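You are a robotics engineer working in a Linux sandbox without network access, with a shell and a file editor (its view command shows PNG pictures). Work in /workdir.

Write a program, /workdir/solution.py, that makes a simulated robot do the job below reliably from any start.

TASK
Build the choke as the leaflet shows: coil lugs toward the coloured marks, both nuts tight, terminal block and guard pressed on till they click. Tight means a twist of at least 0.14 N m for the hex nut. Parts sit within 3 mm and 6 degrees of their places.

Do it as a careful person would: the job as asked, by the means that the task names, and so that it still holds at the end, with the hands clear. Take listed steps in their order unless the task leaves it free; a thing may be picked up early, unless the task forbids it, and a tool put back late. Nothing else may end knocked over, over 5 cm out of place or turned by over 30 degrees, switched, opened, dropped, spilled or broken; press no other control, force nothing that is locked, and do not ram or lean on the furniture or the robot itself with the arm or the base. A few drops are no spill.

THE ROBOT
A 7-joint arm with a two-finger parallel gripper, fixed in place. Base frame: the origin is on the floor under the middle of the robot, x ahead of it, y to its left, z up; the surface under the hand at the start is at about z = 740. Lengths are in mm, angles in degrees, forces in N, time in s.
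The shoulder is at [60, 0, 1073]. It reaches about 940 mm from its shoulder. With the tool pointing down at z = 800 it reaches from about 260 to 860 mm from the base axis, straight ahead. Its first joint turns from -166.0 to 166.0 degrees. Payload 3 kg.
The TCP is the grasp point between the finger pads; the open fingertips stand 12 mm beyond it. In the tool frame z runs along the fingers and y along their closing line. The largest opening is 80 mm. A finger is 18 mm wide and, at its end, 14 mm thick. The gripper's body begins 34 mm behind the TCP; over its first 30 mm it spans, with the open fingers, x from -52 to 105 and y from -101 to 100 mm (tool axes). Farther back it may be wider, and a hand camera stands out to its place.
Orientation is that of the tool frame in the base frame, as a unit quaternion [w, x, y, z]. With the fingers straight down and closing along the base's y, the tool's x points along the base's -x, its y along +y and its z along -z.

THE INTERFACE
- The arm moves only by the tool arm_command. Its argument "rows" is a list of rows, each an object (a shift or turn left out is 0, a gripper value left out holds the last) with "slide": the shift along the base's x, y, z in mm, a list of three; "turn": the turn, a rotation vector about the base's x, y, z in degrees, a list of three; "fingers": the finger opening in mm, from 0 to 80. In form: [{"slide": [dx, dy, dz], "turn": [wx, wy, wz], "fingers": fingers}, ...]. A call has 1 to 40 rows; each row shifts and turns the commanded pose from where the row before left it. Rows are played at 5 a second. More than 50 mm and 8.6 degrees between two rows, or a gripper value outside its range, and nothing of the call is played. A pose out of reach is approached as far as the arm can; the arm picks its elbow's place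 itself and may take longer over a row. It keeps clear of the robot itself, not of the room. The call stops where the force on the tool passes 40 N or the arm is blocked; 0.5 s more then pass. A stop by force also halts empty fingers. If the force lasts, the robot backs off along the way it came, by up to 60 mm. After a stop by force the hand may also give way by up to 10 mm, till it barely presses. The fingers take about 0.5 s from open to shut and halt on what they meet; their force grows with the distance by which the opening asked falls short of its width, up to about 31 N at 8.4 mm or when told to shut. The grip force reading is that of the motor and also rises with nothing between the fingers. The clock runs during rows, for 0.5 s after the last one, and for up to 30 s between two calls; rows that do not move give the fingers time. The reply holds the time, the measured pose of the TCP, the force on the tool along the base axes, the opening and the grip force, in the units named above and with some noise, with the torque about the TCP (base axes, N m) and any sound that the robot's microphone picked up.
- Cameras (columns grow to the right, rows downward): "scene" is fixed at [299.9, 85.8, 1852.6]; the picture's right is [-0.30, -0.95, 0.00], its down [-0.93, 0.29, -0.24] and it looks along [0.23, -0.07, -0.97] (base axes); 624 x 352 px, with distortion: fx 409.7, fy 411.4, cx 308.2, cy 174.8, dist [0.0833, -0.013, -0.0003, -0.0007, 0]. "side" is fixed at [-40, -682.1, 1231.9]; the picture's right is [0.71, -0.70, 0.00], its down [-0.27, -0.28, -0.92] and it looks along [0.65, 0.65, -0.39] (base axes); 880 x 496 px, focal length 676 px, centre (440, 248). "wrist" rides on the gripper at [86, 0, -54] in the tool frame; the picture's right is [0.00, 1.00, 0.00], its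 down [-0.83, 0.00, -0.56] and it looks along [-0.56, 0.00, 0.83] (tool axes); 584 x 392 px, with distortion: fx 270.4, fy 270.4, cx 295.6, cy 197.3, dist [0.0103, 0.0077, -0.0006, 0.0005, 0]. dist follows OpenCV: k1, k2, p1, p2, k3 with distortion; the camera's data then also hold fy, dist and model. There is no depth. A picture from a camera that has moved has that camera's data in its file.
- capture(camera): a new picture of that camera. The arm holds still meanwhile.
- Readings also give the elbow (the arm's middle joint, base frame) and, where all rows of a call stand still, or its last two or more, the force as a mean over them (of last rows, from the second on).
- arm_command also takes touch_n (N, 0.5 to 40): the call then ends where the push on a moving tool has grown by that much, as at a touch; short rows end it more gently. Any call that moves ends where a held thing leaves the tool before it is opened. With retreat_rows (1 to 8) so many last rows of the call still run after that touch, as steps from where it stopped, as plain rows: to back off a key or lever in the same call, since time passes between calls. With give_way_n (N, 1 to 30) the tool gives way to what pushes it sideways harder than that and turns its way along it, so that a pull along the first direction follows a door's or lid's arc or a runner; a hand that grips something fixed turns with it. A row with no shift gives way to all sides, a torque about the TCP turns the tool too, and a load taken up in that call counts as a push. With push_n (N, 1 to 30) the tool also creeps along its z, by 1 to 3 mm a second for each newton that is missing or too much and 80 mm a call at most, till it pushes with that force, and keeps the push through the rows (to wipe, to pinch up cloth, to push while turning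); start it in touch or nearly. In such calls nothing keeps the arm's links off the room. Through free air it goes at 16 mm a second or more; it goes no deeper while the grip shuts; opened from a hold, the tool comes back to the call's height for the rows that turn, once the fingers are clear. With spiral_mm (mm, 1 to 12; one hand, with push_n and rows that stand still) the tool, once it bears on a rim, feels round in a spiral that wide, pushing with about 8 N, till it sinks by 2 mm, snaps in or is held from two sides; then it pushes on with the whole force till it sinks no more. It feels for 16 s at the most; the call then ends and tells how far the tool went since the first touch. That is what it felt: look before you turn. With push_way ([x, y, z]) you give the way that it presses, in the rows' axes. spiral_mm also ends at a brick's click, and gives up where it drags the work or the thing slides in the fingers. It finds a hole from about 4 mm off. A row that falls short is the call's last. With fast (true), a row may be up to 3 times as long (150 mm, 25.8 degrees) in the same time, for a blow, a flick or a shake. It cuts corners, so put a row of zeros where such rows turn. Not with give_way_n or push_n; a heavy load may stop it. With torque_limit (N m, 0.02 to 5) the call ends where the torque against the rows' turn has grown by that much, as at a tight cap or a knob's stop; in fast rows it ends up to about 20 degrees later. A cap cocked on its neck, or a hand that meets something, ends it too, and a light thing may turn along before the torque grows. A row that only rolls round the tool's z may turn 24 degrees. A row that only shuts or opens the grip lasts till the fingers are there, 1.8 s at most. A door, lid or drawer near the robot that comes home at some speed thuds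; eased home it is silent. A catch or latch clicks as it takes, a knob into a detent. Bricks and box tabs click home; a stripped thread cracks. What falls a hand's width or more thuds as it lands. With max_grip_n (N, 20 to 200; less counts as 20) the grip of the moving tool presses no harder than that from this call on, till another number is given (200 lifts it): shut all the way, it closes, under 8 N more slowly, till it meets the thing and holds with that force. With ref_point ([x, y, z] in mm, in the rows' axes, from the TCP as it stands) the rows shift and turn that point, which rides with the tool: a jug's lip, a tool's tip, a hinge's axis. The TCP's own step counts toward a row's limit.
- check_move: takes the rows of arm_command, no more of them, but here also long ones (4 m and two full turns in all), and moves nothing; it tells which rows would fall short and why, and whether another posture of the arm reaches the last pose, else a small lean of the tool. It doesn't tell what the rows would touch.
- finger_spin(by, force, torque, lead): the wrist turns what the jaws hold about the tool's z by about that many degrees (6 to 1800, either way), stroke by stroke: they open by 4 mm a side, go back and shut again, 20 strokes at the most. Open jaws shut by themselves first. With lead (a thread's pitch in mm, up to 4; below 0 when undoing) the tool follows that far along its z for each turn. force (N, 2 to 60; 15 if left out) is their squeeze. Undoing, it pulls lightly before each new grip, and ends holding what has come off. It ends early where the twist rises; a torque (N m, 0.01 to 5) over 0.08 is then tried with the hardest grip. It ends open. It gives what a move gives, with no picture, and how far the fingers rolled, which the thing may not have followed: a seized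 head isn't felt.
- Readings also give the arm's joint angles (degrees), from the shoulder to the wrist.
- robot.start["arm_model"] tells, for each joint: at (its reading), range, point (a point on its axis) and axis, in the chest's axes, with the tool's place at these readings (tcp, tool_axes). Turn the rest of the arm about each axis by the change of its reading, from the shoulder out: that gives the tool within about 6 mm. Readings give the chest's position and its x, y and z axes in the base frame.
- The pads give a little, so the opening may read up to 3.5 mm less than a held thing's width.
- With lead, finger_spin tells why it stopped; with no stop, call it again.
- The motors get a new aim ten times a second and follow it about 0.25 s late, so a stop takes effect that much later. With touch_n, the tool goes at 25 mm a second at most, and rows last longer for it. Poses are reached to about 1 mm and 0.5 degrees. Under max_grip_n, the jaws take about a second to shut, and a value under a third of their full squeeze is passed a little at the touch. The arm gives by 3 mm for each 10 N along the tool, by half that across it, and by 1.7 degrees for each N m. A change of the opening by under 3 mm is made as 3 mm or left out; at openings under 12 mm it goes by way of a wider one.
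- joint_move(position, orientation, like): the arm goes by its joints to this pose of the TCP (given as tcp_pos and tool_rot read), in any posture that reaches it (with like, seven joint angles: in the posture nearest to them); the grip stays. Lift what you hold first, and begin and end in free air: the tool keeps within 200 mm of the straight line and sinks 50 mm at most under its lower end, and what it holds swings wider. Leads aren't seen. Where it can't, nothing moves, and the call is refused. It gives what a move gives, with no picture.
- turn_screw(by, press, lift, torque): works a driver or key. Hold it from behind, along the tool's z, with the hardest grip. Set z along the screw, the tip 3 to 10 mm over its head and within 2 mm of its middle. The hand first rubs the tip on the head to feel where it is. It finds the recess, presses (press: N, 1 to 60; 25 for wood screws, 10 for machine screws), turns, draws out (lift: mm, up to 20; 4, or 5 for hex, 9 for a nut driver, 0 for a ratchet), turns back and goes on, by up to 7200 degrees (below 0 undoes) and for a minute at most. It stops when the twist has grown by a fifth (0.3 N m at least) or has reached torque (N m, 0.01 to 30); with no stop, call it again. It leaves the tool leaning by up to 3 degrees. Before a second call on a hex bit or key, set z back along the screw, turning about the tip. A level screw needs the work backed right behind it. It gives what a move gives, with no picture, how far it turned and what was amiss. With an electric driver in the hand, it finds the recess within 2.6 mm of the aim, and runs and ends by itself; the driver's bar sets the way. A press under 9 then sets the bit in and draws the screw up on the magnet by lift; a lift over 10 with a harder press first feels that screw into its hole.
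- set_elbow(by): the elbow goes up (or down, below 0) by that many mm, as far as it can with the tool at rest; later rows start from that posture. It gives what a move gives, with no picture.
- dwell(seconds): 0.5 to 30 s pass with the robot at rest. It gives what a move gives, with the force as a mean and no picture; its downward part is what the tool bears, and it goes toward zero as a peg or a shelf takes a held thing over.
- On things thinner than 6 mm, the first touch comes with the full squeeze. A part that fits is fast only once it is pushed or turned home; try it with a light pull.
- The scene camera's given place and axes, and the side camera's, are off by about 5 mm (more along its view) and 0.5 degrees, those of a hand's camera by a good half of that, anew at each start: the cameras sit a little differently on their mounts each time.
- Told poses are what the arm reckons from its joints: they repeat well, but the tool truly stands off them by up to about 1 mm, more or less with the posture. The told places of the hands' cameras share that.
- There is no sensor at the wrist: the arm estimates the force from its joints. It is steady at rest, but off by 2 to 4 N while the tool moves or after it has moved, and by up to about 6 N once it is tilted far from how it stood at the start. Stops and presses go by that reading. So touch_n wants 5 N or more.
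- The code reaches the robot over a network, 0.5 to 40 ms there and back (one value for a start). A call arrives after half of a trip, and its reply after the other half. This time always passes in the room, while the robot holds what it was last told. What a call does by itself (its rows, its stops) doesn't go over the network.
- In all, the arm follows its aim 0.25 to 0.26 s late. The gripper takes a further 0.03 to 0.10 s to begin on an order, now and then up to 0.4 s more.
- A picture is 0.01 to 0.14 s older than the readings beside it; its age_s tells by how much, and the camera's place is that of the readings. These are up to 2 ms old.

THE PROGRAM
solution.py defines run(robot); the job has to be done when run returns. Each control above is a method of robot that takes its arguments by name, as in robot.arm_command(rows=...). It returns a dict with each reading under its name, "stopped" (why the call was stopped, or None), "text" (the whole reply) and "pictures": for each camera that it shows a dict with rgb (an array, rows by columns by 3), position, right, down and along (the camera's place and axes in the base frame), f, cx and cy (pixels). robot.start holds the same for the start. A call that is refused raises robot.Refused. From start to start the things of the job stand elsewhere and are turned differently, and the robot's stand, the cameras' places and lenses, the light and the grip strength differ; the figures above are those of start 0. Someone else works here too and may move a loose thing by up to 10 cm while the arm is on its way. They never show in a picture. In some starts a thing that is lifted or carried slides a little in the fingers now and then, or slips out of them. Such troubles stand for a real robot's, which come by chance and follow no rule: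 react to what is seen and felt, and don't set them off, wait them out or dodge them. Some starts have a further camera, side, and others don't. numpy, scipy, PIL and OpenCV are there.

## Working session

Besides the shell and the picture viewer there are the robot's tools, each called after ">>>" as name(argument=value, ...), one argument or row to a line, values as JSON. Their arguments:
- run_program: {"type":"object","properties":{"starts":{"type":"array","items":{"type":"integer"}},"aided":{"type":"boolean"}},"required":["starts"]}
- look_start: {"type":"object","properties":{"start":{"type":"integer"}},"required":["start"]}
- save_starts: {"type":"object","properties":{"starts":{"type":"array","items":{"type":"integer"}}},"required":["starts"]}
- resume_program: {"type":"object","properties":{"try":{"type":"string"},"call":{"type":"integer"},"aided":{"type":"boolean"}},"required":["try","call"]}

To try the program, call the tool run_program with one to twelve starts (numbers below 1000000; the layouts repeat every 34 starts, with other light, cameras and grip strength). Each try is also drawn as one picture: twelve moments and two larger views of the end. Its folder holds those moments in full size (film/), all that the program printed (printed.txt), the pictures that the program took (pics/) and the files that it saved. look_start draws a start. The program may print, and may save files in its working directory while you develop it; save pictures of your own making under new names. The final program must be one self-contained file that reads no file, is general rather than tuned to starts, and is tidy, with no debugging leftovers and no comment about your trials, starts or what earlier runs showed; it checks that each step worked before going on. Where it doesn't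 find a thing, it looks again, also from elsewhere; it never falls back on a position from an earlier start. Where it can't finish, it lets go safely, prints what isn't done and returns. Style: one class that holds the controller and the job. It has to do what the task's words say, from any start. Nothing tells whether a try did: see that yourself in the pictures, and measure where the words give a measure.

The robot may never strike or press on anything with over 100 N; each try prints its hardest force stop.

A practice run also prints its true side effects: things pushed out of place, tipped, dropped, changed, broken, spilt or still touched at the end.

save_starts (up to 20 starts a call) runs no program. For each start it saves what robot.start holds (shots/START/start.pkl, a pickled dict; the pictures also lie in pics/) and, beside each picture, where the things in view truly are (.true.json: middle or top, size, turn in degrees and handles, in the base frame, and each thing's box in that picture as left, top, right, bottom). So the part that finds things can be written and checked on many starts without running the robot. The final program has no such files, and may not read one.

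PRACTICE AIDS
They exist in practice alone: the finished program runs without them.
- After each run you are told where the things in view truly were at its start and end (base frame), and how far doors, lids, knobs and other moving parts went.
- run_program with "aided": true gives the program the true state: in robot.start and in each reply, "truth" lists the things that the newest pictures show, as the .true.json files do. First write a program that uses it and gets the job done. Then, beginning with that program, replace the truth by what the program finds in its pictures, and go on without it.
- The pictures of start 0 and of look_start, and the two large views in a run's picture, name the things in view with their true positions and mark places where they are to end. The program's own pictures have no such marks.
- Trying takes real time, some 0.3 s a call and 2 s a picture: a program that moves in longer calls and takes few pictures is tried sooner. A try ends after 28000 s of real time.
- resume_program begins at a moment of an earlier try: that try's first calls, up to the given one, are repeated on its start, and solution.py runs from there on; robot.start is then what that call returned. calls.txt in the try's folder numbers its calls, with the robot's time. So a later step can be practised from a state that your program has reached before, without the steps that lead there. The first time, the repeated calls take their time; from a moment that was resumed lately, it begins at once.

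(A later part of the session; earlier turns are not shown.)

```bash
cd /workdir && cat src/c_vision.py src/d_search.py src/e_arm.py
```

```text
# ---------------------------------------------------------------- fitting shapes to pictures

def make_view(picture, mount, opening):
    """A wrist picture.  mount: how the camera truly sits against its told place."""
    u, _, vt = np.linalg.svd(np.array([picture['right'], picture['down'], picture['along']], float).T)
    told = pose(u @ vt, picture['position'])
    return SimpleNamespace(
        rgb=picture['rgb'], told=told, camera=told @ mount, tool=told @ inv(CAMERA), opening=round(opening),
        size=np.array(picture['rgb'].shape[1::-1]), centre=np.array([picture['cx'], picture['cy']]),
        focal=np.array([picture['f'], picture.get('fy', picture['f'])]),
        dist=np.array(picture.get('dist', np.zeros(5)), float), blockers=[])


def lens(view, points):
    """The pixels of points given in the camera's frame."""
    x, y = np.moveaxis(np.clip(points[..., :2] / np.maximum(points[..., 2:], 1.), -3, 3), -1, 0)
    k1, k2, p1, p2, k3 = view.dist
    r2 = np.minimum(x * x + y * y, 2.2)
    gain = 1 + r2 * (k1 + r2 * (k2 + r2 * k3))
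    return view.centre + view.focal * np.stack([x * gain + 2 * p1 * x * y + p2 * (r2 + 2 * x * x),
                                                y * gain + p1 * (r2 + 2 * y * y) + 2 * p2 * x * y], -1)


def project(view, points):
    return lens(view, apply(inv(view.camera), points))


def sample(image, pixels):
    """The image's values at a grid of pixels."""
    return cv2.remap(image, np.asarray(pixels, np.float32), None, cv2.INTER_LINEAR, borderMode=cv2.BORDER_REPLICATE)


def in_sight(view, points, others=()):
    """Which points of the room are in the picture, with neither the hand nor another thing before them."""
    local = apply(inv(view.camera), points)
    pixels = lens(view, local)
    seen = (local[:, 2] > 25) & (pixels > 4).all(1) & (pixels < view.size - 5).all(1)
    eye = view.camera[:3, 3]
    blockers = [(fingers(view.opening), view.tool, 1.)] + [(o.shape, o.pose, .8) for o in (*view.blockers, *others)]
    for shape, T, grow in blockers:
        if seen.any():
            rays = points[seen] - eye
            nearest = np.clip(rays @ (T[:3, 3] - eye) / (rays * rays).sum(1), 0, 1)
            if np.linalg.norm(eye + rays * nearest[:, None] - T[:3, 3], axis=1).min() < shape.radius + 2:
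                seen[seen] = ~hidden(shape, apply(inv(T), eye), apply(inv(T), points[seen]), grow)
    return seen


def seen_edges(view, shape, T, others=()):
    """The points and directions, in its own frame, of those edges of a shape that the view shows."""
    eye = apply(inv(T), view.camera[:3, 3])
    points, directions = outline(shape, eye)
    seen = ~hidden(shape, eye, points, -.3)
    seen[seen] = in_sight(view, apply(T, points[seen]), others)
    return points[seen], directions[seen]


def match_edges(view, C, points, directions, reach):
    """Looks across each edge for the picture's edge, at most reach pixels off.  C: the shape in the camera's frame.

    Gives the pixels found, the normals, and a weight from 0 to 1 for how plain each edge is.
    """
    pixels = lens(view, apply(C, points))
    tangent = unit(lens(view, apply(C, points + .5 * directions)) - pixels)
    normal = tangent[:, ::-1] * (1, -1)
    across = np.arange(-reach - 1.5, reach + 1.6, .5)
    grid = pixels[:, None] + across[None, :, None] * normal[:, None]
    profile = sum(sample(view.rgb, grid + k * tangent[:, None]).astype(np.float32) for k in (-1, 0, 1)) / 3
    profile = (profile[:, 2:] + 2 * profile[:, 1:-1] + profile[:, :-2]) / 4
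    slope = np.linalg.norm(profile[:, 2:] - profile[:, :-2], axis=2)
    across, inner = across[3:-3], slope[:, 1:-1]
    peak = (inner >= slope[:, :-2]) & (inner > slope[:, 2:])
    best = (peak * inner / (inner + 15) * np.exp(-(across / reach) ** 2)).argmax(1)
    rows = np.arange(len(best))
    a, b, c = slope[rows, best], slope[rows, best + 1], slope[rows, best + 2]
    offset = across[best] + .25 * np.clip((a - c) / np.minimum(a - 2 * b + c, -1e-6), -1, 1)
    return pixels + offset[:, None] * normal, normal, peak[rows, best] * b * b / (b * b + 50)


def edge_terms(view, C, points, found, normal):
    """The misses in pixels, and how they change with a twist of the shape and with one of the camera."""
    local = apply(C, points)
    miss = ((lens(view, local) - found) * normal).sum(1)
    side = normal * view.focal / local[:, 2:]
    push = np.c_[side, -(side * local[:, :2]).sum(1) / local[:, 2]]
    own = push @ C[:3, :3]
    return miss, np.c_[own, np.radians(np.cross(points, own))], -np.c_[push, np.radians(np.cross(local, push))]


LOOSE = (30, 30, 30, 30, 30, 30)


def fit(shape, T, views, reaches=(4, 2.5, 1.5), spread=LOOSE, others=(), expected=None):
    """Moves a shape from pose T till its edges lie on those in the views.

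    spread: how far it may plausibly be from the expected pose, along and about its own axes.
    Gives the pose, the share of its edges in sight that were found, and how much they speak for that pose.
    """
    expected = T if expected is None else expected
    stiffness = np.diag(.5 / np.square(spread))
    for reach in reaches:
        matches = []
        for view in views:
            points, directions = seen_edges(view, shape, T, others)
            if len(points) > 8:
                matches.append((view, points, *match_edges(view, inv(view.camera) @ T, points, directions, reach)))
        if not matches:
            return SimpleNamespace(pose=T, share=0., proof=0.)
        plain = np.concatenate([m[4] for m in matches])
        for _ in range(3):
            terms = [edge_terms(view, inv(view.camera) @ T, points, found, normal)
                     for view, points, found, normal, _ in matches]
            miss, J = (np.concatenate([t[k] for t in terms]) for k in (0, 1))
            weighted = J.T * plain / (1 + (miss / (reach / 4)) ** 2)
            T = T @ twist(-np.linalg.solve(weighted @ J + stiffness,
                                           weighted @ miss + stiffness @ untwist(inv(expected) @ T)))
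    hits = plain * np.exp(-(miss / .8) ** 2)
    return SimpleNamespace(pose=T, share=hits.mean(), proof=(hits - .25).sum())


def calibrate(core, T, views, mount):
    """Finds the core's pose together with how the camera sits on the hand, from views all round the core."""
    stiffness = np.diag(.5 / np.square([30, 30, 2, .2, .2, 30, 3, 3, 3, .4, .4, .4]))
    expected = T
    for reach in (6, 4, 3, 2, 1.5, 1.5):
        matches = []
        for view in views:
            view.camera = view.told @ mount
            points, directions = seen_edges(view, core, T)
            if len(points) > 8:
                matches.append((view, points, *match_edges(view, inv(view.camera) @ T, points, directions, reach)))
        plain = np.concatenate([m[4] for m in matches])
        for _ in range(3):
            terms = [edge_terms(view, inv(view.told @ mount) @ T, points, found, normal)
                     for view, points, found, normal, _ in matches]
            miss, J = np.concatenate([t[0] for t in terms]), np.concatenate([np.c_[t[1], t[2]] for t in terms])
            weighted = J.T * plain / (1 + (miss / (reach / 4)) ** 2) / 10
            off = np.r_[untwist(inv(expected) @ T), untwist(mount)]
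            change = -np.linalg.solve(weighted @ J + stiffness, weighted @ miss + stiffness @ off)
            T, mount = T @ twist(change[:6]), mount @ twist(change[6:])
    return T, mount, (plain * np.exp(-(miss / .8) ** 2)).mean()


# ---------------------------------------------------------------- finding things in pictures

def ground_grid(middle, size, cell):
    """A level grid round a point.  It runs along the base's x from column to column."""
    counts = np.array([next_fast_len(int(s / cell)) for s in size])
    return SimpleNamespace(corner=np.asarray(middle[:2]) - counts * cell / 2, cell=cell, counts=counts)


def from_above(views, grid, z):
    """Lays the views onto a level plane.  Gives its colours, its edges and where it was seen.

    An edge is a complex number: twice the angle of its normal, and up to 1 long for how plain it is.
    """
    x, y = np.meshgrid(*(grid.corner[k] + grid.cell * np.arange(grid.counts[k]) for k in (0, 1)))
    colours, edges, total = np.zeros((*x.shape, 3), np.float32), np.zeros(x.shape, np.complex64), np.zeros(x.shape)
    for view in views:
        eye = view.camera[:3, 3]
        near = np.hypot(x - eye[0], y - eye[1]) < 1.5 * (eye[2] - z)
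        if not near.any():
            continue
        box = tuple(slice(k.min(), k.max() + 1) for k in np.nonzero(near))
        local = apply(inv(view.camera), np.stack([x[box], y[box], np.full(x[box].shape, z)], -1))
        pixels = lens(view, local)
        seen = near[box] & (local[..., 2] > 30) & (sample(free_pixels(view), pixels) > 250)
        weight = cv2.GaussianBlur(cv2.erode(seen.astype(np.float32), np.ones((5, 5))), (5, 5), 0) * seen
        weight *= (200 / np.linalg.norm(local, axis=-1)) ** 8
        rgb = sample(cv2.GaussianBlur(view.rgb, (0, 0), .8), pixels).astype(np.float32)
        gx, gy = (cv2.Sobel(np.log(rgb + 20), -1, *order, scale=1 / 8) for order in ((1, 0), (0, 1)))
        slope = (gx * gx - gy * gy).sum(2) + 2j * (gx * gy).sum(2)
        edges[box] += weight * slope / (np.abs(slope) + .004)
        colours[box] += weight[..., None] * rgb
        total[box] += weight
    divisor = np.maximum(total, 1e-12).astype(np.float32)
    return SimpleNamespace(colours=colours / divisor[..., None], edges=edges / divisor, seen=total > 1e-9, grid=grid, z=z)


def free_pixels(view):
    """A mask of the picture without its rim and the fingers."""
    mask = np.zeros(view.size[::-1], np.uint8)
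    mask[2:-2, 2:-2] = 255
    for solid in fingers(view.opening).solids:
        hull = cv2.convexHull(project(view, apply(view.tool, solid)).astype(np.int32))
        cv2.fillConvexPoly(mask, hull, 0)
        cv2.polylines(mask, [hull], True, 0, 14)
    return mask




def top_edges(shape, lie):
    """The level edges that stand out most from above, for a shape that lies so: their points, directions and height."""
    seen = ~hidden(shape, apply(inv(lie), 1e4 * UP), shape.points, -.3)
    points, directions = apply(lie, shape.points[seen]), apply(lie, shape.directions[seen])
    z = np.where(np.abs(directions[:, 2]) < .3, points[:, 2], -1e3)
    level = max(z[z > -1e3], key=lambda h: (np.abs(z - h) < 2.5).sum() * (100 + h))
    keep = np.abs(z - level) < 6
    return points[keep, :2] @ (1, 1j), directions[keep, :2] @ (1, 1j), level


def likely_places(plan, points, directions, full_turn):
    """Slides and turns a pattern of edges over a plan.  Gives (score, x, y, heading), the best first."""
    cell, (width, height) = plan.grid.cell, plan.grid.counts
    spectrum = fft2(plan.edges)
    best, best_turn = np.zeros((height, width), np.float32), np.zeros((height, width), np.float32)
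    for a in np.linspace(0, full_turn, int(np.radians(full_turn) * np.abs(points).max() / cell / 2.5) + 2, False):
        spin = np.exp(1j * np.radians(a))
        pattern = np.zeros((height, width), np.complex64)
        cells = points * spin / cell
        np.add.at(pattern, (np.round(cells.imag).astype(int) % height, np.round(cells.real).astype(int) % width),
                  -(directions * spin) ** 2 / len(points))
        score = ifft2(spectrum * fft2(pattern).conj()).real
        best_turn[score > best] = a
        best = np.maximum(best, score)
    rows, columns = np.nonzero((best > .12) & (best >= cv2.dilate(best, np.ones((9, 9)))))
    return sorted(zip(best[rows, columns], *(plan.grid.corner + cell * np.c_[columns, rows]).T, best_turn[rows, columns]),
                  reverse=True)


def colours_at(views, points, others=()):
    """The colours that the views show at points of the room."""
    pixels = [project(view, points[in_sight(view, points, others)]) for view in views]
    return np.concatenate([sample(v.rgb, p[None])[0] for v, p in zip(views, pixels) if len(p)] + [np.zeros((0, 3))])


def paint_shares(colours, grey):
    """The share that each paint has among some colours.  grey: how the boards look in this light."""
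    r, g, b = ((colours + 3) / grey).T
    red, blue = np.log(r / g), np.log(b / g)
    paints = {'grey': (np.abs(red) < .13) & (np.abs(blue) < .22) & (g > .2),
              'cream': (red > -.02) & (red < .2) & (blue < -.03) & (blue > -.4) & (g > .45),
              'black': (r + g + b < 1.6) & (np.abs(red) < .2),
              'brown': (red > .12) & (blue < -.05),
              'yellow': (red > -.05) & (red < .5) & (blue < -.7),
              'green': red < -.65,
              'red': (red > .75) & (blue > -.45)}
    return {name: hits.sum() / max(len(colours), 1) for name, hits in paints.items()}


def ground_level(ground, points):
    """The height of the bench or the board under each point."""
    levels = np.zeros(len(points))
    for o in ground:
        over = (np.abs(apply(inv(o.pose), points)[:, :2]) < o.shape.high[:2]).all(1)
        levels[over] = np.maximum(levels[over], o.pose[2, 3] + o.shape.high[2])
    return levels


def lay_down(shape, T, ground):
    """Lets a shape sink and tip from pose T till it rests on the ground."""
    points = apply(T, shape.frame)
    arms = points - T[:3, 3]
    z, a, b = linprog((1, 0, 0), -np.c_[np.ones(len(arms)), arms[:, :2]], arms[:, 2] - ground_level(ground, points),
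                      bounds=[(None, None), (-.35, .35), (-.35, .35)]).x
    return pose(rotation(np.degrees([b, -a, 0])) @ T[:3, :3], (*T[:2, 3], z))


def best_views(views, shape, T, count, least=.15, others=()):
    """The nearest of the views that show at least a certain share of a shape."""
    points = apply(T, shape.inner[::max(1, len(shape.inner) // 20)])
    shares = [in_sight(view, points, others).mean() for view in views]
    order = sorted(range(len(views)), key=lambda k: gap(views[k].camera, T) / (shares[k] + .01))
    return [views[k] for k in order if shares[k] > least][:count]


def upward(part):
    """The axis of a part, in its own frame, that points up most nearly."""
    axes = np.r_[np.eye(3), -np.eye(3)]
    if part.kind == 'nut':
        axes = np.array([UP, -UP] + [T[:3, 1] for T in turns('z', 6)])
    return axes[(axes @ part.pose[2, :3]).argmax()]


def flips_needed(kind, up):
    """How many quarter turns in the fingers it takes to bring a part upright when that axis of it points up."""
    if any(S[:3, 2] @ up > .9 for S in KINDS[kind].alike):
        return 0
    return 1 if any(abs(np.cross(up, UP) @ line) > .9 for line, _, _ in KINDS[kind].grips) else 2
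# ---------------------------------------------------------------- the arm

FOREARM_RADIUS = 62.
CLEAR_OF_STRETCH = (0, 0, 0, 22, 0, 35, 0)  # added to the joints' lower limits, to keep elbow and wrist bent


def make_arm(start):
    model, chest = start['arm_model'], np.array(start['chest position'], float)
    u, _, vt = np.linalg.svd(np.array(model['tool_axes'], float).T)
    return SimpleNamespace(at=np.array(model['at'], float), range=np.array(model['range'], float),
                           points=np.array(model['point'], float) + chest, axes=unit(np.array(model['axis'], float)),
                           tool=pose(u @ vt, np.array(model['tcp']) + chest))


def forward(arm, joints):
    """For each row of joint angles: the tool's turn and place, and a point and the axis of each joint."""
    R, p = np.tile(np.eye(3), (len(joints), 1, 1)), np.zeros((len(joints), 3))
    points, axes = [], []
    for point, axis, change in zip(arm.points, arm.axes, np.radians(joints - arm.at).T):
        points.append(R @ point + p)
        axes.append(R @ axis)
        K = np.cross(np.eye(3), axis)
        R = R @ (np.eye(3) + np.sin(change)[:, None, None] * K + (1 - np.cos(change))[:, None, None] * (K @ K))
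        p = points[-1] - R @ point
    return R @ arm.tool[:3, :3], R @ arm.tool[:3, 3] + p, np.stack(points, 1), np.stack(axes, 1)


def polar(arm, T):
    """A tool pose as azimuth, radius and height about the shoulder, the wrist's roll, and the lean (two numbers)."""
    out = T[:3, 3] - arm.points[0]
    local = (turn('z', -heading(out)) @ T)[:3, :3]
    lean = swing(-UP, local[:, 2])
    roll = wrap(heading(-(rotation(-lean) @ local)[:, 0]), -arm.range[6].mean())
    return np.array([heading(out), np.hypot(*out[:2]), T[2, 3], roll, *lean[:2]])


def from_polar(arm, values):
    azimuth, radius, z, roll, *lean = values
    return (shift(*arm.points[0, :2]) @ turn('z', azimuth) @ pose(rotation([*lean, 0]), (radius, 0, z))
            @ turn('z', roll) @ DOWN)


def postures(arm, poses):
    """The joint angles for each tool pose, elbow up, and the degrees left to the nearest joint's limit.

    A pose out of reach has less than none left.
    """
    poses = np.array(poses)
    joints = np.array([[p[0], 20, 0, 110, 0, 50, -p[3]] for p in (polar(arm, T) for T in poses)], float)
    low, high = arm.range.T + (CLEAR_OF_STRETCH, np.zeros(7))
    freedom = np.array([1, 1, .1, 1, 1, 1, 1])
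    for _ in range(30):
        R, p, points, axes = forward(arm, joints)
        error = np.c_[(poses[:, :3, 3] - p) / 300,
                      Rotation.from_matrix(poses[:, :3, :3] @ R.transpose(0, 2, 1)).as_rotvec()]
        J = np.concatenate([np.cross(axes, p[:, None] - points) / 300, axes], 2)
        solved = np.linalg.solve((J * freedom[:, None]).transpose(0, 2, 1) @ J + 1e-3 * np.eye(6), error[..., None])
        change = np.degrees((J @ solved)[..., 0] * freedom)
        change *= np.minimum(1, 25 / (np.abs(change).max(1, keepdims=True) + 1e-9))
        joints = np.clip(joints + change, low - 3, high + 3)
    spare = np.minimum(joints - low, high - joints).min(1)
    return joints, np.where(np.linalg.norm(error, axis=1) < .004, spare, -10.)


def forearms(arm, joints):
    """For each posture, the middles of balls that cover the wrist and the forearm."""
    _, _, points, axes = forward(arm, joints)
    wrist, elbow, side = points[:, 5], points[:, 3], axes[:, 5]
    return np.stack([wrist + k * (elbow - wrist) + s * side for k, s in
                     ((0, -65), (0, 0), (0, 65), (.25, -45), (.25, 45), (.5, 0), (.75, 0), (1, 0))], 1)
```

```bash
cd /workdir && sed -n 1,480p src/f_control.py
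```

```text
# ---------------------------------------------------------------- the controller and the job

TOUCH = 8.
PAD = np.array([(x, 0, z) for x in np.linspace(-8, 8, 9) for z in np.linspace(-5, 11.5, 12)])
PAD_CELL = 2.8
ALL_LEANS = (0, *(side * lean for lean in (10, 18, 25, 32, 39, 46, 55, 62, 69) for side in (-1, 1)))


class ChokeBuilder:
    """Moves the robot, keeps track of what is where, and does the job.

    A method raises RuntimeError where something goes wrong that another attempt may mend.
    """

    def __init__(self, robot):
        self.robot = robot
        self.arm = make_arm(robot.start)
        self.read(robot.start)
        self.aim = self.tool
        self.mount = np.eye(4)
        self.grey = np.array([130., 127., 121.])
        self.bench = 740.
        self.ground = [thing('bench', shift(z=self.bench), BENCH, margin=.6)]
        self.things = []
        self.last_seen = {}
        self.sweeps = 0
        self.core = None
        self.built = {}
        self.held = self.grasp = self.width = None
        self.clicked = False

    # ------------------------------------------------------------ moving

    def read(self, reply):
        w, x, y, z = reply['tool_rot']
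        self.tool = pose(Rotation.from_quat([x, y, z, w]).as_matrix(), reply['tcp_pos'])
        self.opening = reply['gripper_width']
        self.reply = reply

    def follow(self, path, opening=None, **options):
        """Plays a list of tool poses, one a row.  Tells whether the call ran to its end."""
        for first in range(0, len(path), 40):
            part = path[first:first + 40]
            steps = [step_between(a, b) for a, b in zip([self.aim] + part, part)]
            rows = [{'slide': s[:3].tolist(), 'turn': s[3:].tolist()} for s in steps]
            if opening is not None:
                rows[0]['fingers'] = float(np.clip(opening, 0, 80))
            self.read(self.robot.arm_command(rows=rows, **options))
            ended = not self.reply['stopped'] and gap(self.tool, part[-1]) < 6
            self.aim = part[-1] if ended else self.stopping_place([self.aim] + part)
            self.note_stop(ended)
            self.check_hold()
            if not ended:
                return False
        return True

    def stopping_place(self, path):
        """The commanded pose after a stop: the point of the path that is next to the tool."""
        fine = [path[0]] + [T for a, b in zip(path, path[1:]) for T in self.line(a, b, .4, .4)]
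        nearest = min(fine, key=lambda T: gap(T, self.tool) + 30 * np.abs(T - self.tool)[:3, :3].max())
        return nearest if gap(nearest, self.tool) < 3 else self.tool

    @staticmethod
    def line(A, B, stride=25., degrees=6.):
        step = step_between(A, B)
        count = int(max(np.linalg.norm(step[:3]) / stride, np.linalg.norm(step[3:]) / degrees)) + 1
        return [stepped(A, step * k / count) for k in range(1, count + 1)]

    def move(self, goal, stride=20., **options):
        return self.follow(self.line(self.aim, goal, stride), **options)

    def rise(self, height, stride=20., **options):
        return self.move(shift(z=height) @ self.aim, stride, **options)

    def set_fingers(self, opening):
        self.follow([self.aim], opening)

    def settle(self, goal):
        """Comes down to a pose as exactly as the friction in the joints lets it."""
        end = goal
        for attempt in range(8):
            start = shift(z=3) @ end
            if not self.follow(self.line(self.aim, start, 15) + [start] + self.line(start, end, 2)):
                raise RuntimeError('the hand met something on its way')
            error = step_between(self.tool, goal)
            self.note('settle', error)
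            if max(np.linalg.norm(error[:2]), abs(error[5]) * self.held.shape.radius / 80) < .3 + attempt / 30:
                break
            end = stepped(end, .7 * error)
        self.aim = self.tool

    def arc(self, a, b):
        """Poses from one set of polar values to another, starting and ending gently."""
        rough = [from_polar(self.arm, a + (b - a) * k / 8) for k in range(9)]
        steps = np.array([step_between(A, B) for A, B in zip(rough, rough[1:])])
        stride, degrees = (36, 7) if self.held else (46, 8)
        length = 8 * max(np.linalg.norm(steps[:, :3], axis=1).max() / stride,
                         np.linalg.norm(steps[:, 3:], axis=1).max() / degrees)
        if length < .01:
            return []
        count = int(length) + 3
        speeds = np.minimum(1, np.minimum(np.arange(1, count + 1), np.arange(count, 0, -1)) / 3)
        if speeds.sum() < length:
            speeds = np.insert(speeds, count // 2, 1.)
        return [from_polar(self.arm, a + (b - a) * k) for k in np.cumsum(speeds) / speeds.sum()]

    def route(self, start, goal, opening):
        """The lowest clear way up, across and down to a pose, or None."""
        a, b = polar(self.arm, start), polar(self.arm, goal)
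        lowest = max(a[2], b[2])
        if gap(start, goal) > 70:
            lowest = max(lowest, self.bench + (110 if self.held else 85))
        for radius, lift in [(radius, lift) for radius in (1000, 620, 480) for lift in (0, 30, 60, 100, 150, 220)]:
            stops = [np.r_[v[0], min(v[1], r), lowest + lift, v[3:]]
                     for v, r in ((a, 1000), (a, radius), (b, radius), (b, 1000))]
            across = [T for u, v in zip(stops, stops[1:]) for T in self.arc(u, v)]
            path = self.arc(a, stops[0]) + across + self.arc(stops[-1], b) or [goal]
            if all(self.room(T, opening, carrying=True) > 8 for T in across) and self.reaches(path[1:] + [goal]).min() > -3:
                return path
        return None

    def travel(self, goal, opening=None):
        path = self.route(self.aim, goal, max(self.opening, opening or 0))
        if path is None:
            raise RuntimeError('there is no clear way for the arm')
        if not self.follow(path, opening):
            raise RuntimeError('the arm was stopped on its way')

    # ------------------------------------------------------------ what the hand can do where

    def others(self, *but):
        return [o for o in self.things if o is not self.held and not any(o is b for b in but)]

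    def loose(self):
        return [o for o in self.others() if o.kind in PARTS and not o.seated]

    def room(self, T, opening, but=None, carrying=False, things=None):
        """The room that the hand has at pose T, beyond what it should leave around everything."""
        jaws = fingers(round(opening))
        least = 30.
        for other in self.ground + self.others() if things is None else things:
            least = min(least, clearance(PALM, T, other.shape, other.pose) - max(other.margin, 2.5))
            if other is not but:
                least = min(least, clearance(jaws, T, other.shape, other.pose) - other.margin)
            if carrying and self.held:
                least = min(least, clearance(self.held.shape, T @ inv(self.grasp), other.shape, other.pose))
            if least < -12:
                break
        return least

    def reaches(self, poses, but=None):
        """For each pose, the degrees that the joints have to spare; below 0 if the arm can't be there."""
        joints, spare = postures(self.arm, poses)
        balls = forearms(self.arm, joints).reshape(-1, 3)
        for other in self.ground + self.others(but):
            local = apply(inv(other.pose), balls)
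            hit = ((local > other.shape.low - FOREARM_RADIUS) & (local < other.shape.high + FOREARM_RADIUS)).all(1)
            if hit.any():
                hit[hit] = outside(other.shape, local[hit]) < FOREARM_RADIUS
                spare[hit.reshape(len(spare), -1).any(1)] = -10.
        return spare

    def grasps(self, part, leans):
        """The ways to take a part as it lies, the cheapest first.  G is the tool's pose in the part's frame."""
        spec, R = KINDS[part.kind], part.pose[:3, :3]
        found = []
        for line, width, at in spec.grips:
            if abs(R @ line @ UP) > .45:
                continue
            down = -upward(part)
            if abs(down @ line) > .1:
                continue
            for y in (line, -line):
                for lean in leans:
                    z = rotation(y * lean) @ down
                    G = pose(np.array([np.cross(y, z), y, z]).T, at - PAD_MIDDLE * z)
                    beyond = (apply(G, fingers(round(width)).corners) @ down).max() - np.abs(spec.half * down).sum()
                    G = shift(*-down * max(0, beyond + (2 if part.kind == 'nut' and not lean else .7))) @ G
                    if apply(part.pose @ G, PALM.corners)[:, 2].min() > self.bench:
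                        found.append(SimpleNamespace(G=G, width=width, lean=lean, cost=abs(lean) / 10))
        spare = self.reaches([part.pose @ g.G for g in found], but=part) if found else []
        for g, degrees in zip(found, spare):
            g.cost += max(0, 14 - degrees) / 4
        return sorted((g for g, degrees in zip(found, spare) if degrees > 3), key=lambda g: g.cost)

    def fit_fingers(self, part, g):
        """Draws a grasp back till the fingers clear the ground, and picks the opening.

        Adds to the grasp's cost, and tells whether it can be used.
        """
        near = [o for o in self.ground + self.others() if gap(o.pose, part.pose) < o.shape.radius + 320]
        back = unit(part.pose[2, :3] - g.G[:3, 1] * (part.pose[2, :3] @ g.G[:3, 1]))
        for slack in (14, 9, 5):
            opening, G = min(g.width + slack, 80), g.G
            for _ in range(3):
                short = -min(clearance(fingers(round(opening)), part.pose @ G, o.shape, o.pose) - o.margin
                             for o in self.ground)
                G = shift(*back * max(short, 0)) @ G
            covered = PAD_CELL * (np.abs(apply(G, PAD)) <= KINDS[part.kind].half).all(1).sum()
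            if covered > 35 and all(self.room(part.pose @ G @ shift(z=-h), opening + min(h / 4, 3), part, things=near) > -.2
                                    for h in (0, 12, 30)):
                tight = 4 - self.room(part.pose @ G, opening, part, things=[o for o in near if o.margin > 1])
                g.G, g.opening = G, opening
                g.cost += (14 - slack) / 6 + max(0, 105 - covered) / 25 + max(0, tight) / 4
                return True
        return False

    def way_on(self, step, G, opening, but=None):
        """How to bring a part that is held as G onto the core: (cost, which like pose, height to let go at), or None."""
        seat = self.core.pose @ step.seat
        half = KINDS[step.kind].half
        most = max(0, step.rim - step.seat[2, 3] + half[2] - 4) if step.kind in ('collar', 'coil') else 0
        built = [self.core] + list(self.built.values())
        ways = []
        for S in KINDS[step.kind].alike:
            T = seat @ S @ G
            if T[2, 2] > -.8:
                continue
            lift = None
            for h in np.linspace(most, 0, int(most / 3) + 1):
                if (self.room(shift(z=h) @ T, opening, things=built) < 0
                        or self.room(shift(z=h) @ T, opening, things=self.others(but, *built)) < 0):
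                    break
                lift = h
            if lift is not None:
                spare = self.reaches([shift(z=lift) @ T, shift(z=160 - step.seat[2, 3] + half[2]) @ T], but).min()
                if spare > 3:
                    ways.append((lift / 15 + max(0, (70 if step.kind == 'nut' else 14) - spare) / 12, S, lift))
        return min(ways, key=lambda way: way[0], default=None)

    def plan_direct(self, part, step):
        """The best grasp with which the part can go straight onto the core, or None."""
        if flips_needed(part.kind, upward(part)):
            return None
        best = None
        for g in self.grasps(part, ALL_LEANS[:5] if step.kind in ('collar', 'coil', 'yoke') else (0,)):
            if best and g.cost >= best.cost:
                break
            if g.width == KINDS[part.kind].grips[0][1] and self.fit_fingers(part, g):
                way = self.way_on(step, g.G, g.width + 8, but=part)
                if way:
                    g.cost += way[0]
                    best = g if best is None or g.cost < best.cost else best
        return best

    def free_spots(self, part):
        """Places on the boards to set a part down, the roomiest and handiest first."""
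        spots = np.array([apply(board.pose, (x, y, BOARD_TOP)) for board in self.ground[1:]
                          for x in range(-105, 106, 30) for y in range(-90, 91, 30)]).reshape(-1, 3)
        clutter = np.concatenate([apply(o.pose, o.shape.frame[::4]) for o in self.others(part)])
        free = np.linalg.norm(spots[:, None, :2] - clutter[:, :2], axis=2).min(1)
        radius = np.linalg.norm(spots[:, :2] - self.arm.points[0, :2], axis=1)
        cost = np.maximum(0, 140 - free) + np.abs(radius - 500) / 4 + np.linalg.norm(spots - part.pose[:3, 3], axis=1) / 20
        chosen = []
        for spot in spots[np.argsort(cost)]:
            if len(chosen) < 12 and all(np.linalg.norm(spot - other) > 50 for other in chosen):
                chosen.append(spot)
        return chosen

    def plan_set_down(self, part, G, opening, up, tipped, step=None):
        """The tool's pose for letting a part, held as G, go on a board so that it comes to lie with an axis up.

        tipped: the direction in the part that points up as it is let go.  With a step, the part has to be of use there.
        """
        rests = [turn('z', yaw) @ pose(rotation(swing(tipped, UP))) for yaw in range(0, 360, 20)]
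        body, jaws, palm = (apply(rests[0] @ T, shape.corners)[:, 2].min() for T, shape in
                            ((np.eye(4), part.shape), (G, fingers(round(opening))), (G, PALM)))
        height = max(-body, .8 - jaws, 4 - palm)
        if height + body > 4:
            return None
        for spot in self.free_spots(part):
            poses = [shift(*spot + height * UP) @ R for R in rests]
            spare = np.minimum(*(self.reaches([P @ G @ shift(z=-d) for P in poses], part) for d in (0, 50)))
            turned = [abs(polar(self.arm, P @ G)[3] - polar(self.arm, part.pose @ G)[3]) for P in poses]
            for k in np.argsort(np.array(turned) / 10 - np.minimum(spare, 30)):
                lying = shift(*spot) @ pose(rotation(swing(poses[k][:3, :3] @ up, UP)) @ poses[k][:3, :3])
                lying = shift(z=spot[2] - apply(lying, part.shape.corners)[:, 2].min()) @ lying
                if (spare[k] > 5 and ground_level(self.ground, apply(lying, 1.1 * part.shape.corners)).min() > spot[2] - 1
                        and all(clearance(part.shape, lying, o.shape, o.pose) > 18 for o in self.others(part))
                        and self.room(poses[k] @ G, opening, things=self.others(part)) > 3
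                        and (step is None or self.of_use(part, lying, step))):
                    return poses[k] @ G
        return None

    def of_use(self, part, lying, step):
        """Whether the work could go on with a part if it lay in a certain pose."""
        now, part.pose = part.pose, lying
        plan = self.plan_move(part, step) if flips_needed(part.kind, upward(part)) else self.plan_direct(part, step)
        part.pose = now
        return plan is not None

    def plan_move(self, part, step=None):
        """A grasp, and a pose to let go at, that bring a part onto free ground and more nearly upright; or None."""
        now = upward(part)
        flips = flips_needed(part.kind, now)
        options = []
        for g in self.grasps(part, ALL_LEANS):
            if not flips:
                options.append((g.cost, g, now, now))
            for up in (side * np.cross(now, g.G[:3, 1]) for side in (-1, 1)):
                if flips_needed(part.kind, up) < flips:
                    for tilt in {'nut': (25, 33), 'coil': (0, 15, 28)}.get(part.kind, (0,)):
                        tipped = rotation(unit(np.cross(up, now)) * tilt) @ up
                        lean = angle(g.G[:3, 2], -tipped)
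                        options.append((max(abs(g.lean), lean) / 10 + tilt / 20, g, up, tipped))
        for _, g, up, tipped in sorted(options, key=lambda option: option[0]):
            if angle(g.G[:3, 2], -tipped) < 75 and (hasattr(g, 'opening') or self.fit_fingers(part, g)):
                g.release = self.plan_set_down(part, g.G, g.width + 8, up, tipped, step)
                if g.release is not None:
                    g.up, g.tipped = up, tipped
                    return g
        return None

    # ------------------------------------------------------------ looking

    def snap(self):
        view = make_view(self.robot.capture(camera='wrist')['pictures']['wrist'], self.mount, self.opening)
        self.tool = view.tool
        if self.held:
            self.held.pose = self.tool @ inv(self.grasp)
            view.blockers = [thing(self.held.kind, self.held.pose)]
        return view

    def look_at(self, point, distance, roll=0., pitch=0., but=None):
        """A picture of a point, from as near to the wanted place as the arm and the room allow."""
        out = point - self.arm.points[0]
        options = sorted(((abs(r) / 30 + abs(p) / 12 + d / 25, r, p, d) for r in range(-90, 91, 30)
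                          for p in (-24, -12, 0, 12, 24) for d in (0, 35, 70, 130)), key=lambda o: o[0])
        poses = []
        for _, r, p, d in options:
            R = turn('z', heading(out) + roll + r) @ DOWN @ turn('y', pitch + p)
            poses.append(shift(*point) @ R @ pose(CAMERA[:3, :3]) @ shift(z=-distance - d) @ inv(CAMERA))
        around = point + np.array([(x, y, 6) for x in (-12, 12) for y in (-12, 12)])
        for T, spare in zip(poses, self.reaches(poses)):
            eye = (T @ CAMERA)[:3, 3]
            if spare > 6 and self.room(T, 80, carrying=True) > 12 and not any(
                    hidden(o.shape, apply(inv(o.pose), eye), apply(inv(o.pose), around), 0).any()
                    for o in self.others(but) if outside(o.shape, apply(inv(o.pose), [point]))[0] > 6):
                self.travel(T, None if self.held else 80)
                return self.snap()
        raise RuntimeError('there is no place to look from')

    def overview(self, azimuth, radius, tilt):
        """A picture from high over the bench, with the camera so far out from the shoulder and tilted outward."""
        poses = [shift(*self.arm.points[0, :2], self.bench + 345) @ turn('z', azimuth) @ shift(radius - less)
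                 @ turn('y', -tilt) @ turn('z', 90) @ turn('x', 180) @ inv(CAMERA) for less in range(0, 161, 20)]
        for T, spare in zip(poses, self.reaches(poses)):
            if spare > 5 and self.room(T, 80) > 10:
                self.travel(T, 80)
                break
        return self.snap()

    def plans(self, views, middle, size):
        """A function that lays the views onto a plane at some height over the bench."""
        return lru_cache(None)(lambda level, cell: from_above(views, ground_grid(middle, (size, size), cell),
                                                              self.bench + level))

    def measure(self, kind, T, views, but=None):
        """Fits a thing of some kind to the views, from pose T and from the turns of it that look nearly the same."""
        spec, others = KINDS[kind], self.others(but)
        views = best_views(views, spec.shape, T, 3 if spec.grips else 8)
        spread = (10, 10, 5, 10, 10, 10) if spec.grips else (30, 30, .05, .01, .01, 10)
        first = fit(spec.shape, T, views, (6, 4, 2.5, 1.5), spread, others)
        fits = [first] + [fit(spec.shape, first.pose @ turn('z', a), views, (4, 2.5, 1.5), spread, others)
                          for a in spec.near if first.share > .15]
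        if kind == 'core':
            for f in fits:
                marks = [paint_shares(colours_at(views, apply(f.pose @ shift(x), MARK)), self.grey)[colour]
                         for colour, x in LIMB_X.items()]
                f.proof = f.proof if sorted(marks)[1] > .2 else -np.inf
        best = max(fits, key=lambda f: f.proof)
        found = thing(kind, best.pose, margin={'core': 2., 'leaflet': 8.}.get(kind, .6 if 'board' in kind else 3.))
        found.share, found.proof = best.share, best.proof / len(spec.shape.points)
        if kind == 'coil':
            shares = paint_shares(colours_at(views, apply(found.pose, WINDING), others), self.grey)
            found.colour = max(LIMB_X, key=shares.get) if max(shares[c] for c in LIMB_X) > .03 else None
        return found

    def taken(self, kind, T):
        """Whether a thing of this kind at pose T would be inside something that is known."""
        points = apply(T, KINDS[kind].shape.inner)
        rivals = self.others() + (self.ground[1:] if 'board' in kind or kind == 'leaflet' else [])
        return any((outside(o.shape, apply(inv(o.pose), points)) < -.5).mean() > .1 for o in rivals
                   if gap(o.pose, T) < o.shape.radius + KINDS[kind].shape.radius)

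    def leads(self, kind, lie, views, plan_at, most):
        """The likeliest things of a kind that the views show lying in a certain way."""
        spec, found = KINDS[kind], []
        raised = kind in PARTS or kind == 'spanner'
        points, directions, level = top_edges(spec.shape, lie)
        rest = -apply(lie, spec.shape.corners)[:, 2].min()
        plan = plan_at(8 * round((level + rest + 4 * raised) / 8), 4 if spec.shape.radius > 190 else 2)
        ways = sum((lie @ S @ inv(lie))[2, 2] > .9 for S in spec.alike)
        ways *= len(spec.near) + 1 if abs(lie[2, 2]) > .9 else 1
        for score, x, y, a in likely_places(plan, points, directions, 360 / ways)[:150]:
            if sum(o.proof > 0 for o in found) == most or len(found) > most + 10 or score < .3:
                break
            z = ground_level(self.ground, np.array([[x, y, 0]]))[0] if raised else self.bench
            T = shift(x, y, z + rest) @ turn('z', a) @ lie
            if kind == 'leaflet' and T[:2, 1] @ (x, y) < 0:
                T = T @ turn('z', 180)
            cells = (apply(T, spec.shape.inner)[None, :, :2] - plan.grid.corner) / plan.grid.cell
            shares = paint_shares(sample(plan.colours, cells)[0], self.grey)
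            if (200 < np.hypot(x, y) < 1020 and all(shares[paint] >= least for paint, least in spec.paint.items())
                    and not self.taken(kind, T)):
                found.append(self.measure(kind, lay_down(spec.shape, T, self.ground) if raised else T, views))
                found[-1].rank = score + min(found[-1].proof, .8)
        return [o for o in found if o.proof > .1]

    def find_missing(self, kinds, views, plan_at, any_way=False):
        """Searches the views for the things of some kinds that aren't known, and adds what it finds."""
        for kind in kinds:
            spec = KINDS[kind]
            missing = spec.count - sum(o.kind == kind for o in self.ground + self.things)
            lies = spec.lies if any_way else spec.lies[:2 if kind in ('nut', 'yoke') else 1]
            leads = [o for lie in lies if missing > 0
                     for o in self.leads(kind, lie, views, plan_at, missing + (6 if kind == 'nut' else 1))]
            for found in sorted(leads, key=lambda o: -o.rank):
                if missing and not self.taken(kind, found.pose):
                    (self.ground if 'board' in kind else self.things).append(found)
                    self.note('found', kind, found.colour, untwist(found.pose), found.share, found.proof)
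                    missing -= 1

    def forget(self, part):
        self.things = [o for o in self.things if o is not part]
        self.built = {name: o for name, o in self.built.items() if o is not part}
        self.last_seen[part.kind] = part.pose[:3, 3]

    def forget_moved(self, views):
        """Forgets the loose things that the views should show but don't.  Gives their kinds."""
        gone = [o for o in self.loose() if best_views(views, o.shape, o.pose, 1, .8, self.others(o))
                and min(gap(view.camera, o.pose) for view in views) < 380
                and self.measure(o.kind, o.pose, views, but=o).share < .28]
        for part in gone:
            self.note('gone', part.kind, part.pose[:3, 3])
            self.forget(part)
        return [kind for kind in PARTS if any(o.kind == kind for o in gone)]

    def find_core(self):
        """Looks to either side, farther and farther, till the core is seen.  Gives the views by their azimuth."""
        start = polar(self.arm, self.tool)[0]
        views = {}
        for radius in (370, 520):
            for k in (0, 1, -1, 2, -2, 3, -3, 4, -4, 5, -5):
                azimuth = start - 25 * k * (1 if start > 0 else -1)
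                if abs(azimuth) < 110:
                    view = views[azimuth, radius] = self.overview(azimuth, radius, 12)
                    middle = apply(view.camera, (0, -100, 345))
                    self.find_missing(['core'], list(views.values()), self.plans(list(views.values()), middle, 900))
                    if self.things:
                        self.core = self.things[0]
                        return views
        raise RuntimeError('the core is not to be seen')

    def sweep(self, seen=()):
        """Pictures of the whole bench round the core, near and far; from other places each time."""
        azimuth, radius = polar(self.arm, self.core.pose)[:2]
        side = 1 if polar(self.arm, self.aim)[0] > azimuth else -1
        wider = 1 + .2 * (self.sweeps % 3)
        self.sweeps += 1
        near = [(azimuth + side * wider * a, 370, 12) for a in (50, 25, 0, -25, -50)]
        far = [(azimuth + side * wider * a, max(radius + 90, 570), 23) for a in (-45, -27, -9, 9, 27, 45)]
        return [self.overview(*place) for place in near + far
                if not any(abs(a - place[0]) < 12 and r == place[1] for a, r in seen)]

    def survey(self):
        """Finds the core, how the camera sits on the hand, and everything else on the bench."""
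        seen = self.find_core()
        views = list(seen.values()) + self.sweep(seen)
        self.core.pose = self.measure('core', self.core.pose, views, but=self.core).pose
        plan_at = self.plans(views, self.core.pose[:3, 3], 1400)
        self.find_missing(FURNITURE[:2], views, plan_at)
        if len(self.ground) > 1:
            self.grey = np.median(np.concatenate([colours_at(views, apply(o.pose, o.shape.inner))
                                                  for o in self.ground[1:]]), 0)
        self.find_missing(FURNITURE[2:], views, plan_at)
        self.calibrate()
        for view in views:
            view.camera = view.told @ self.mount
```

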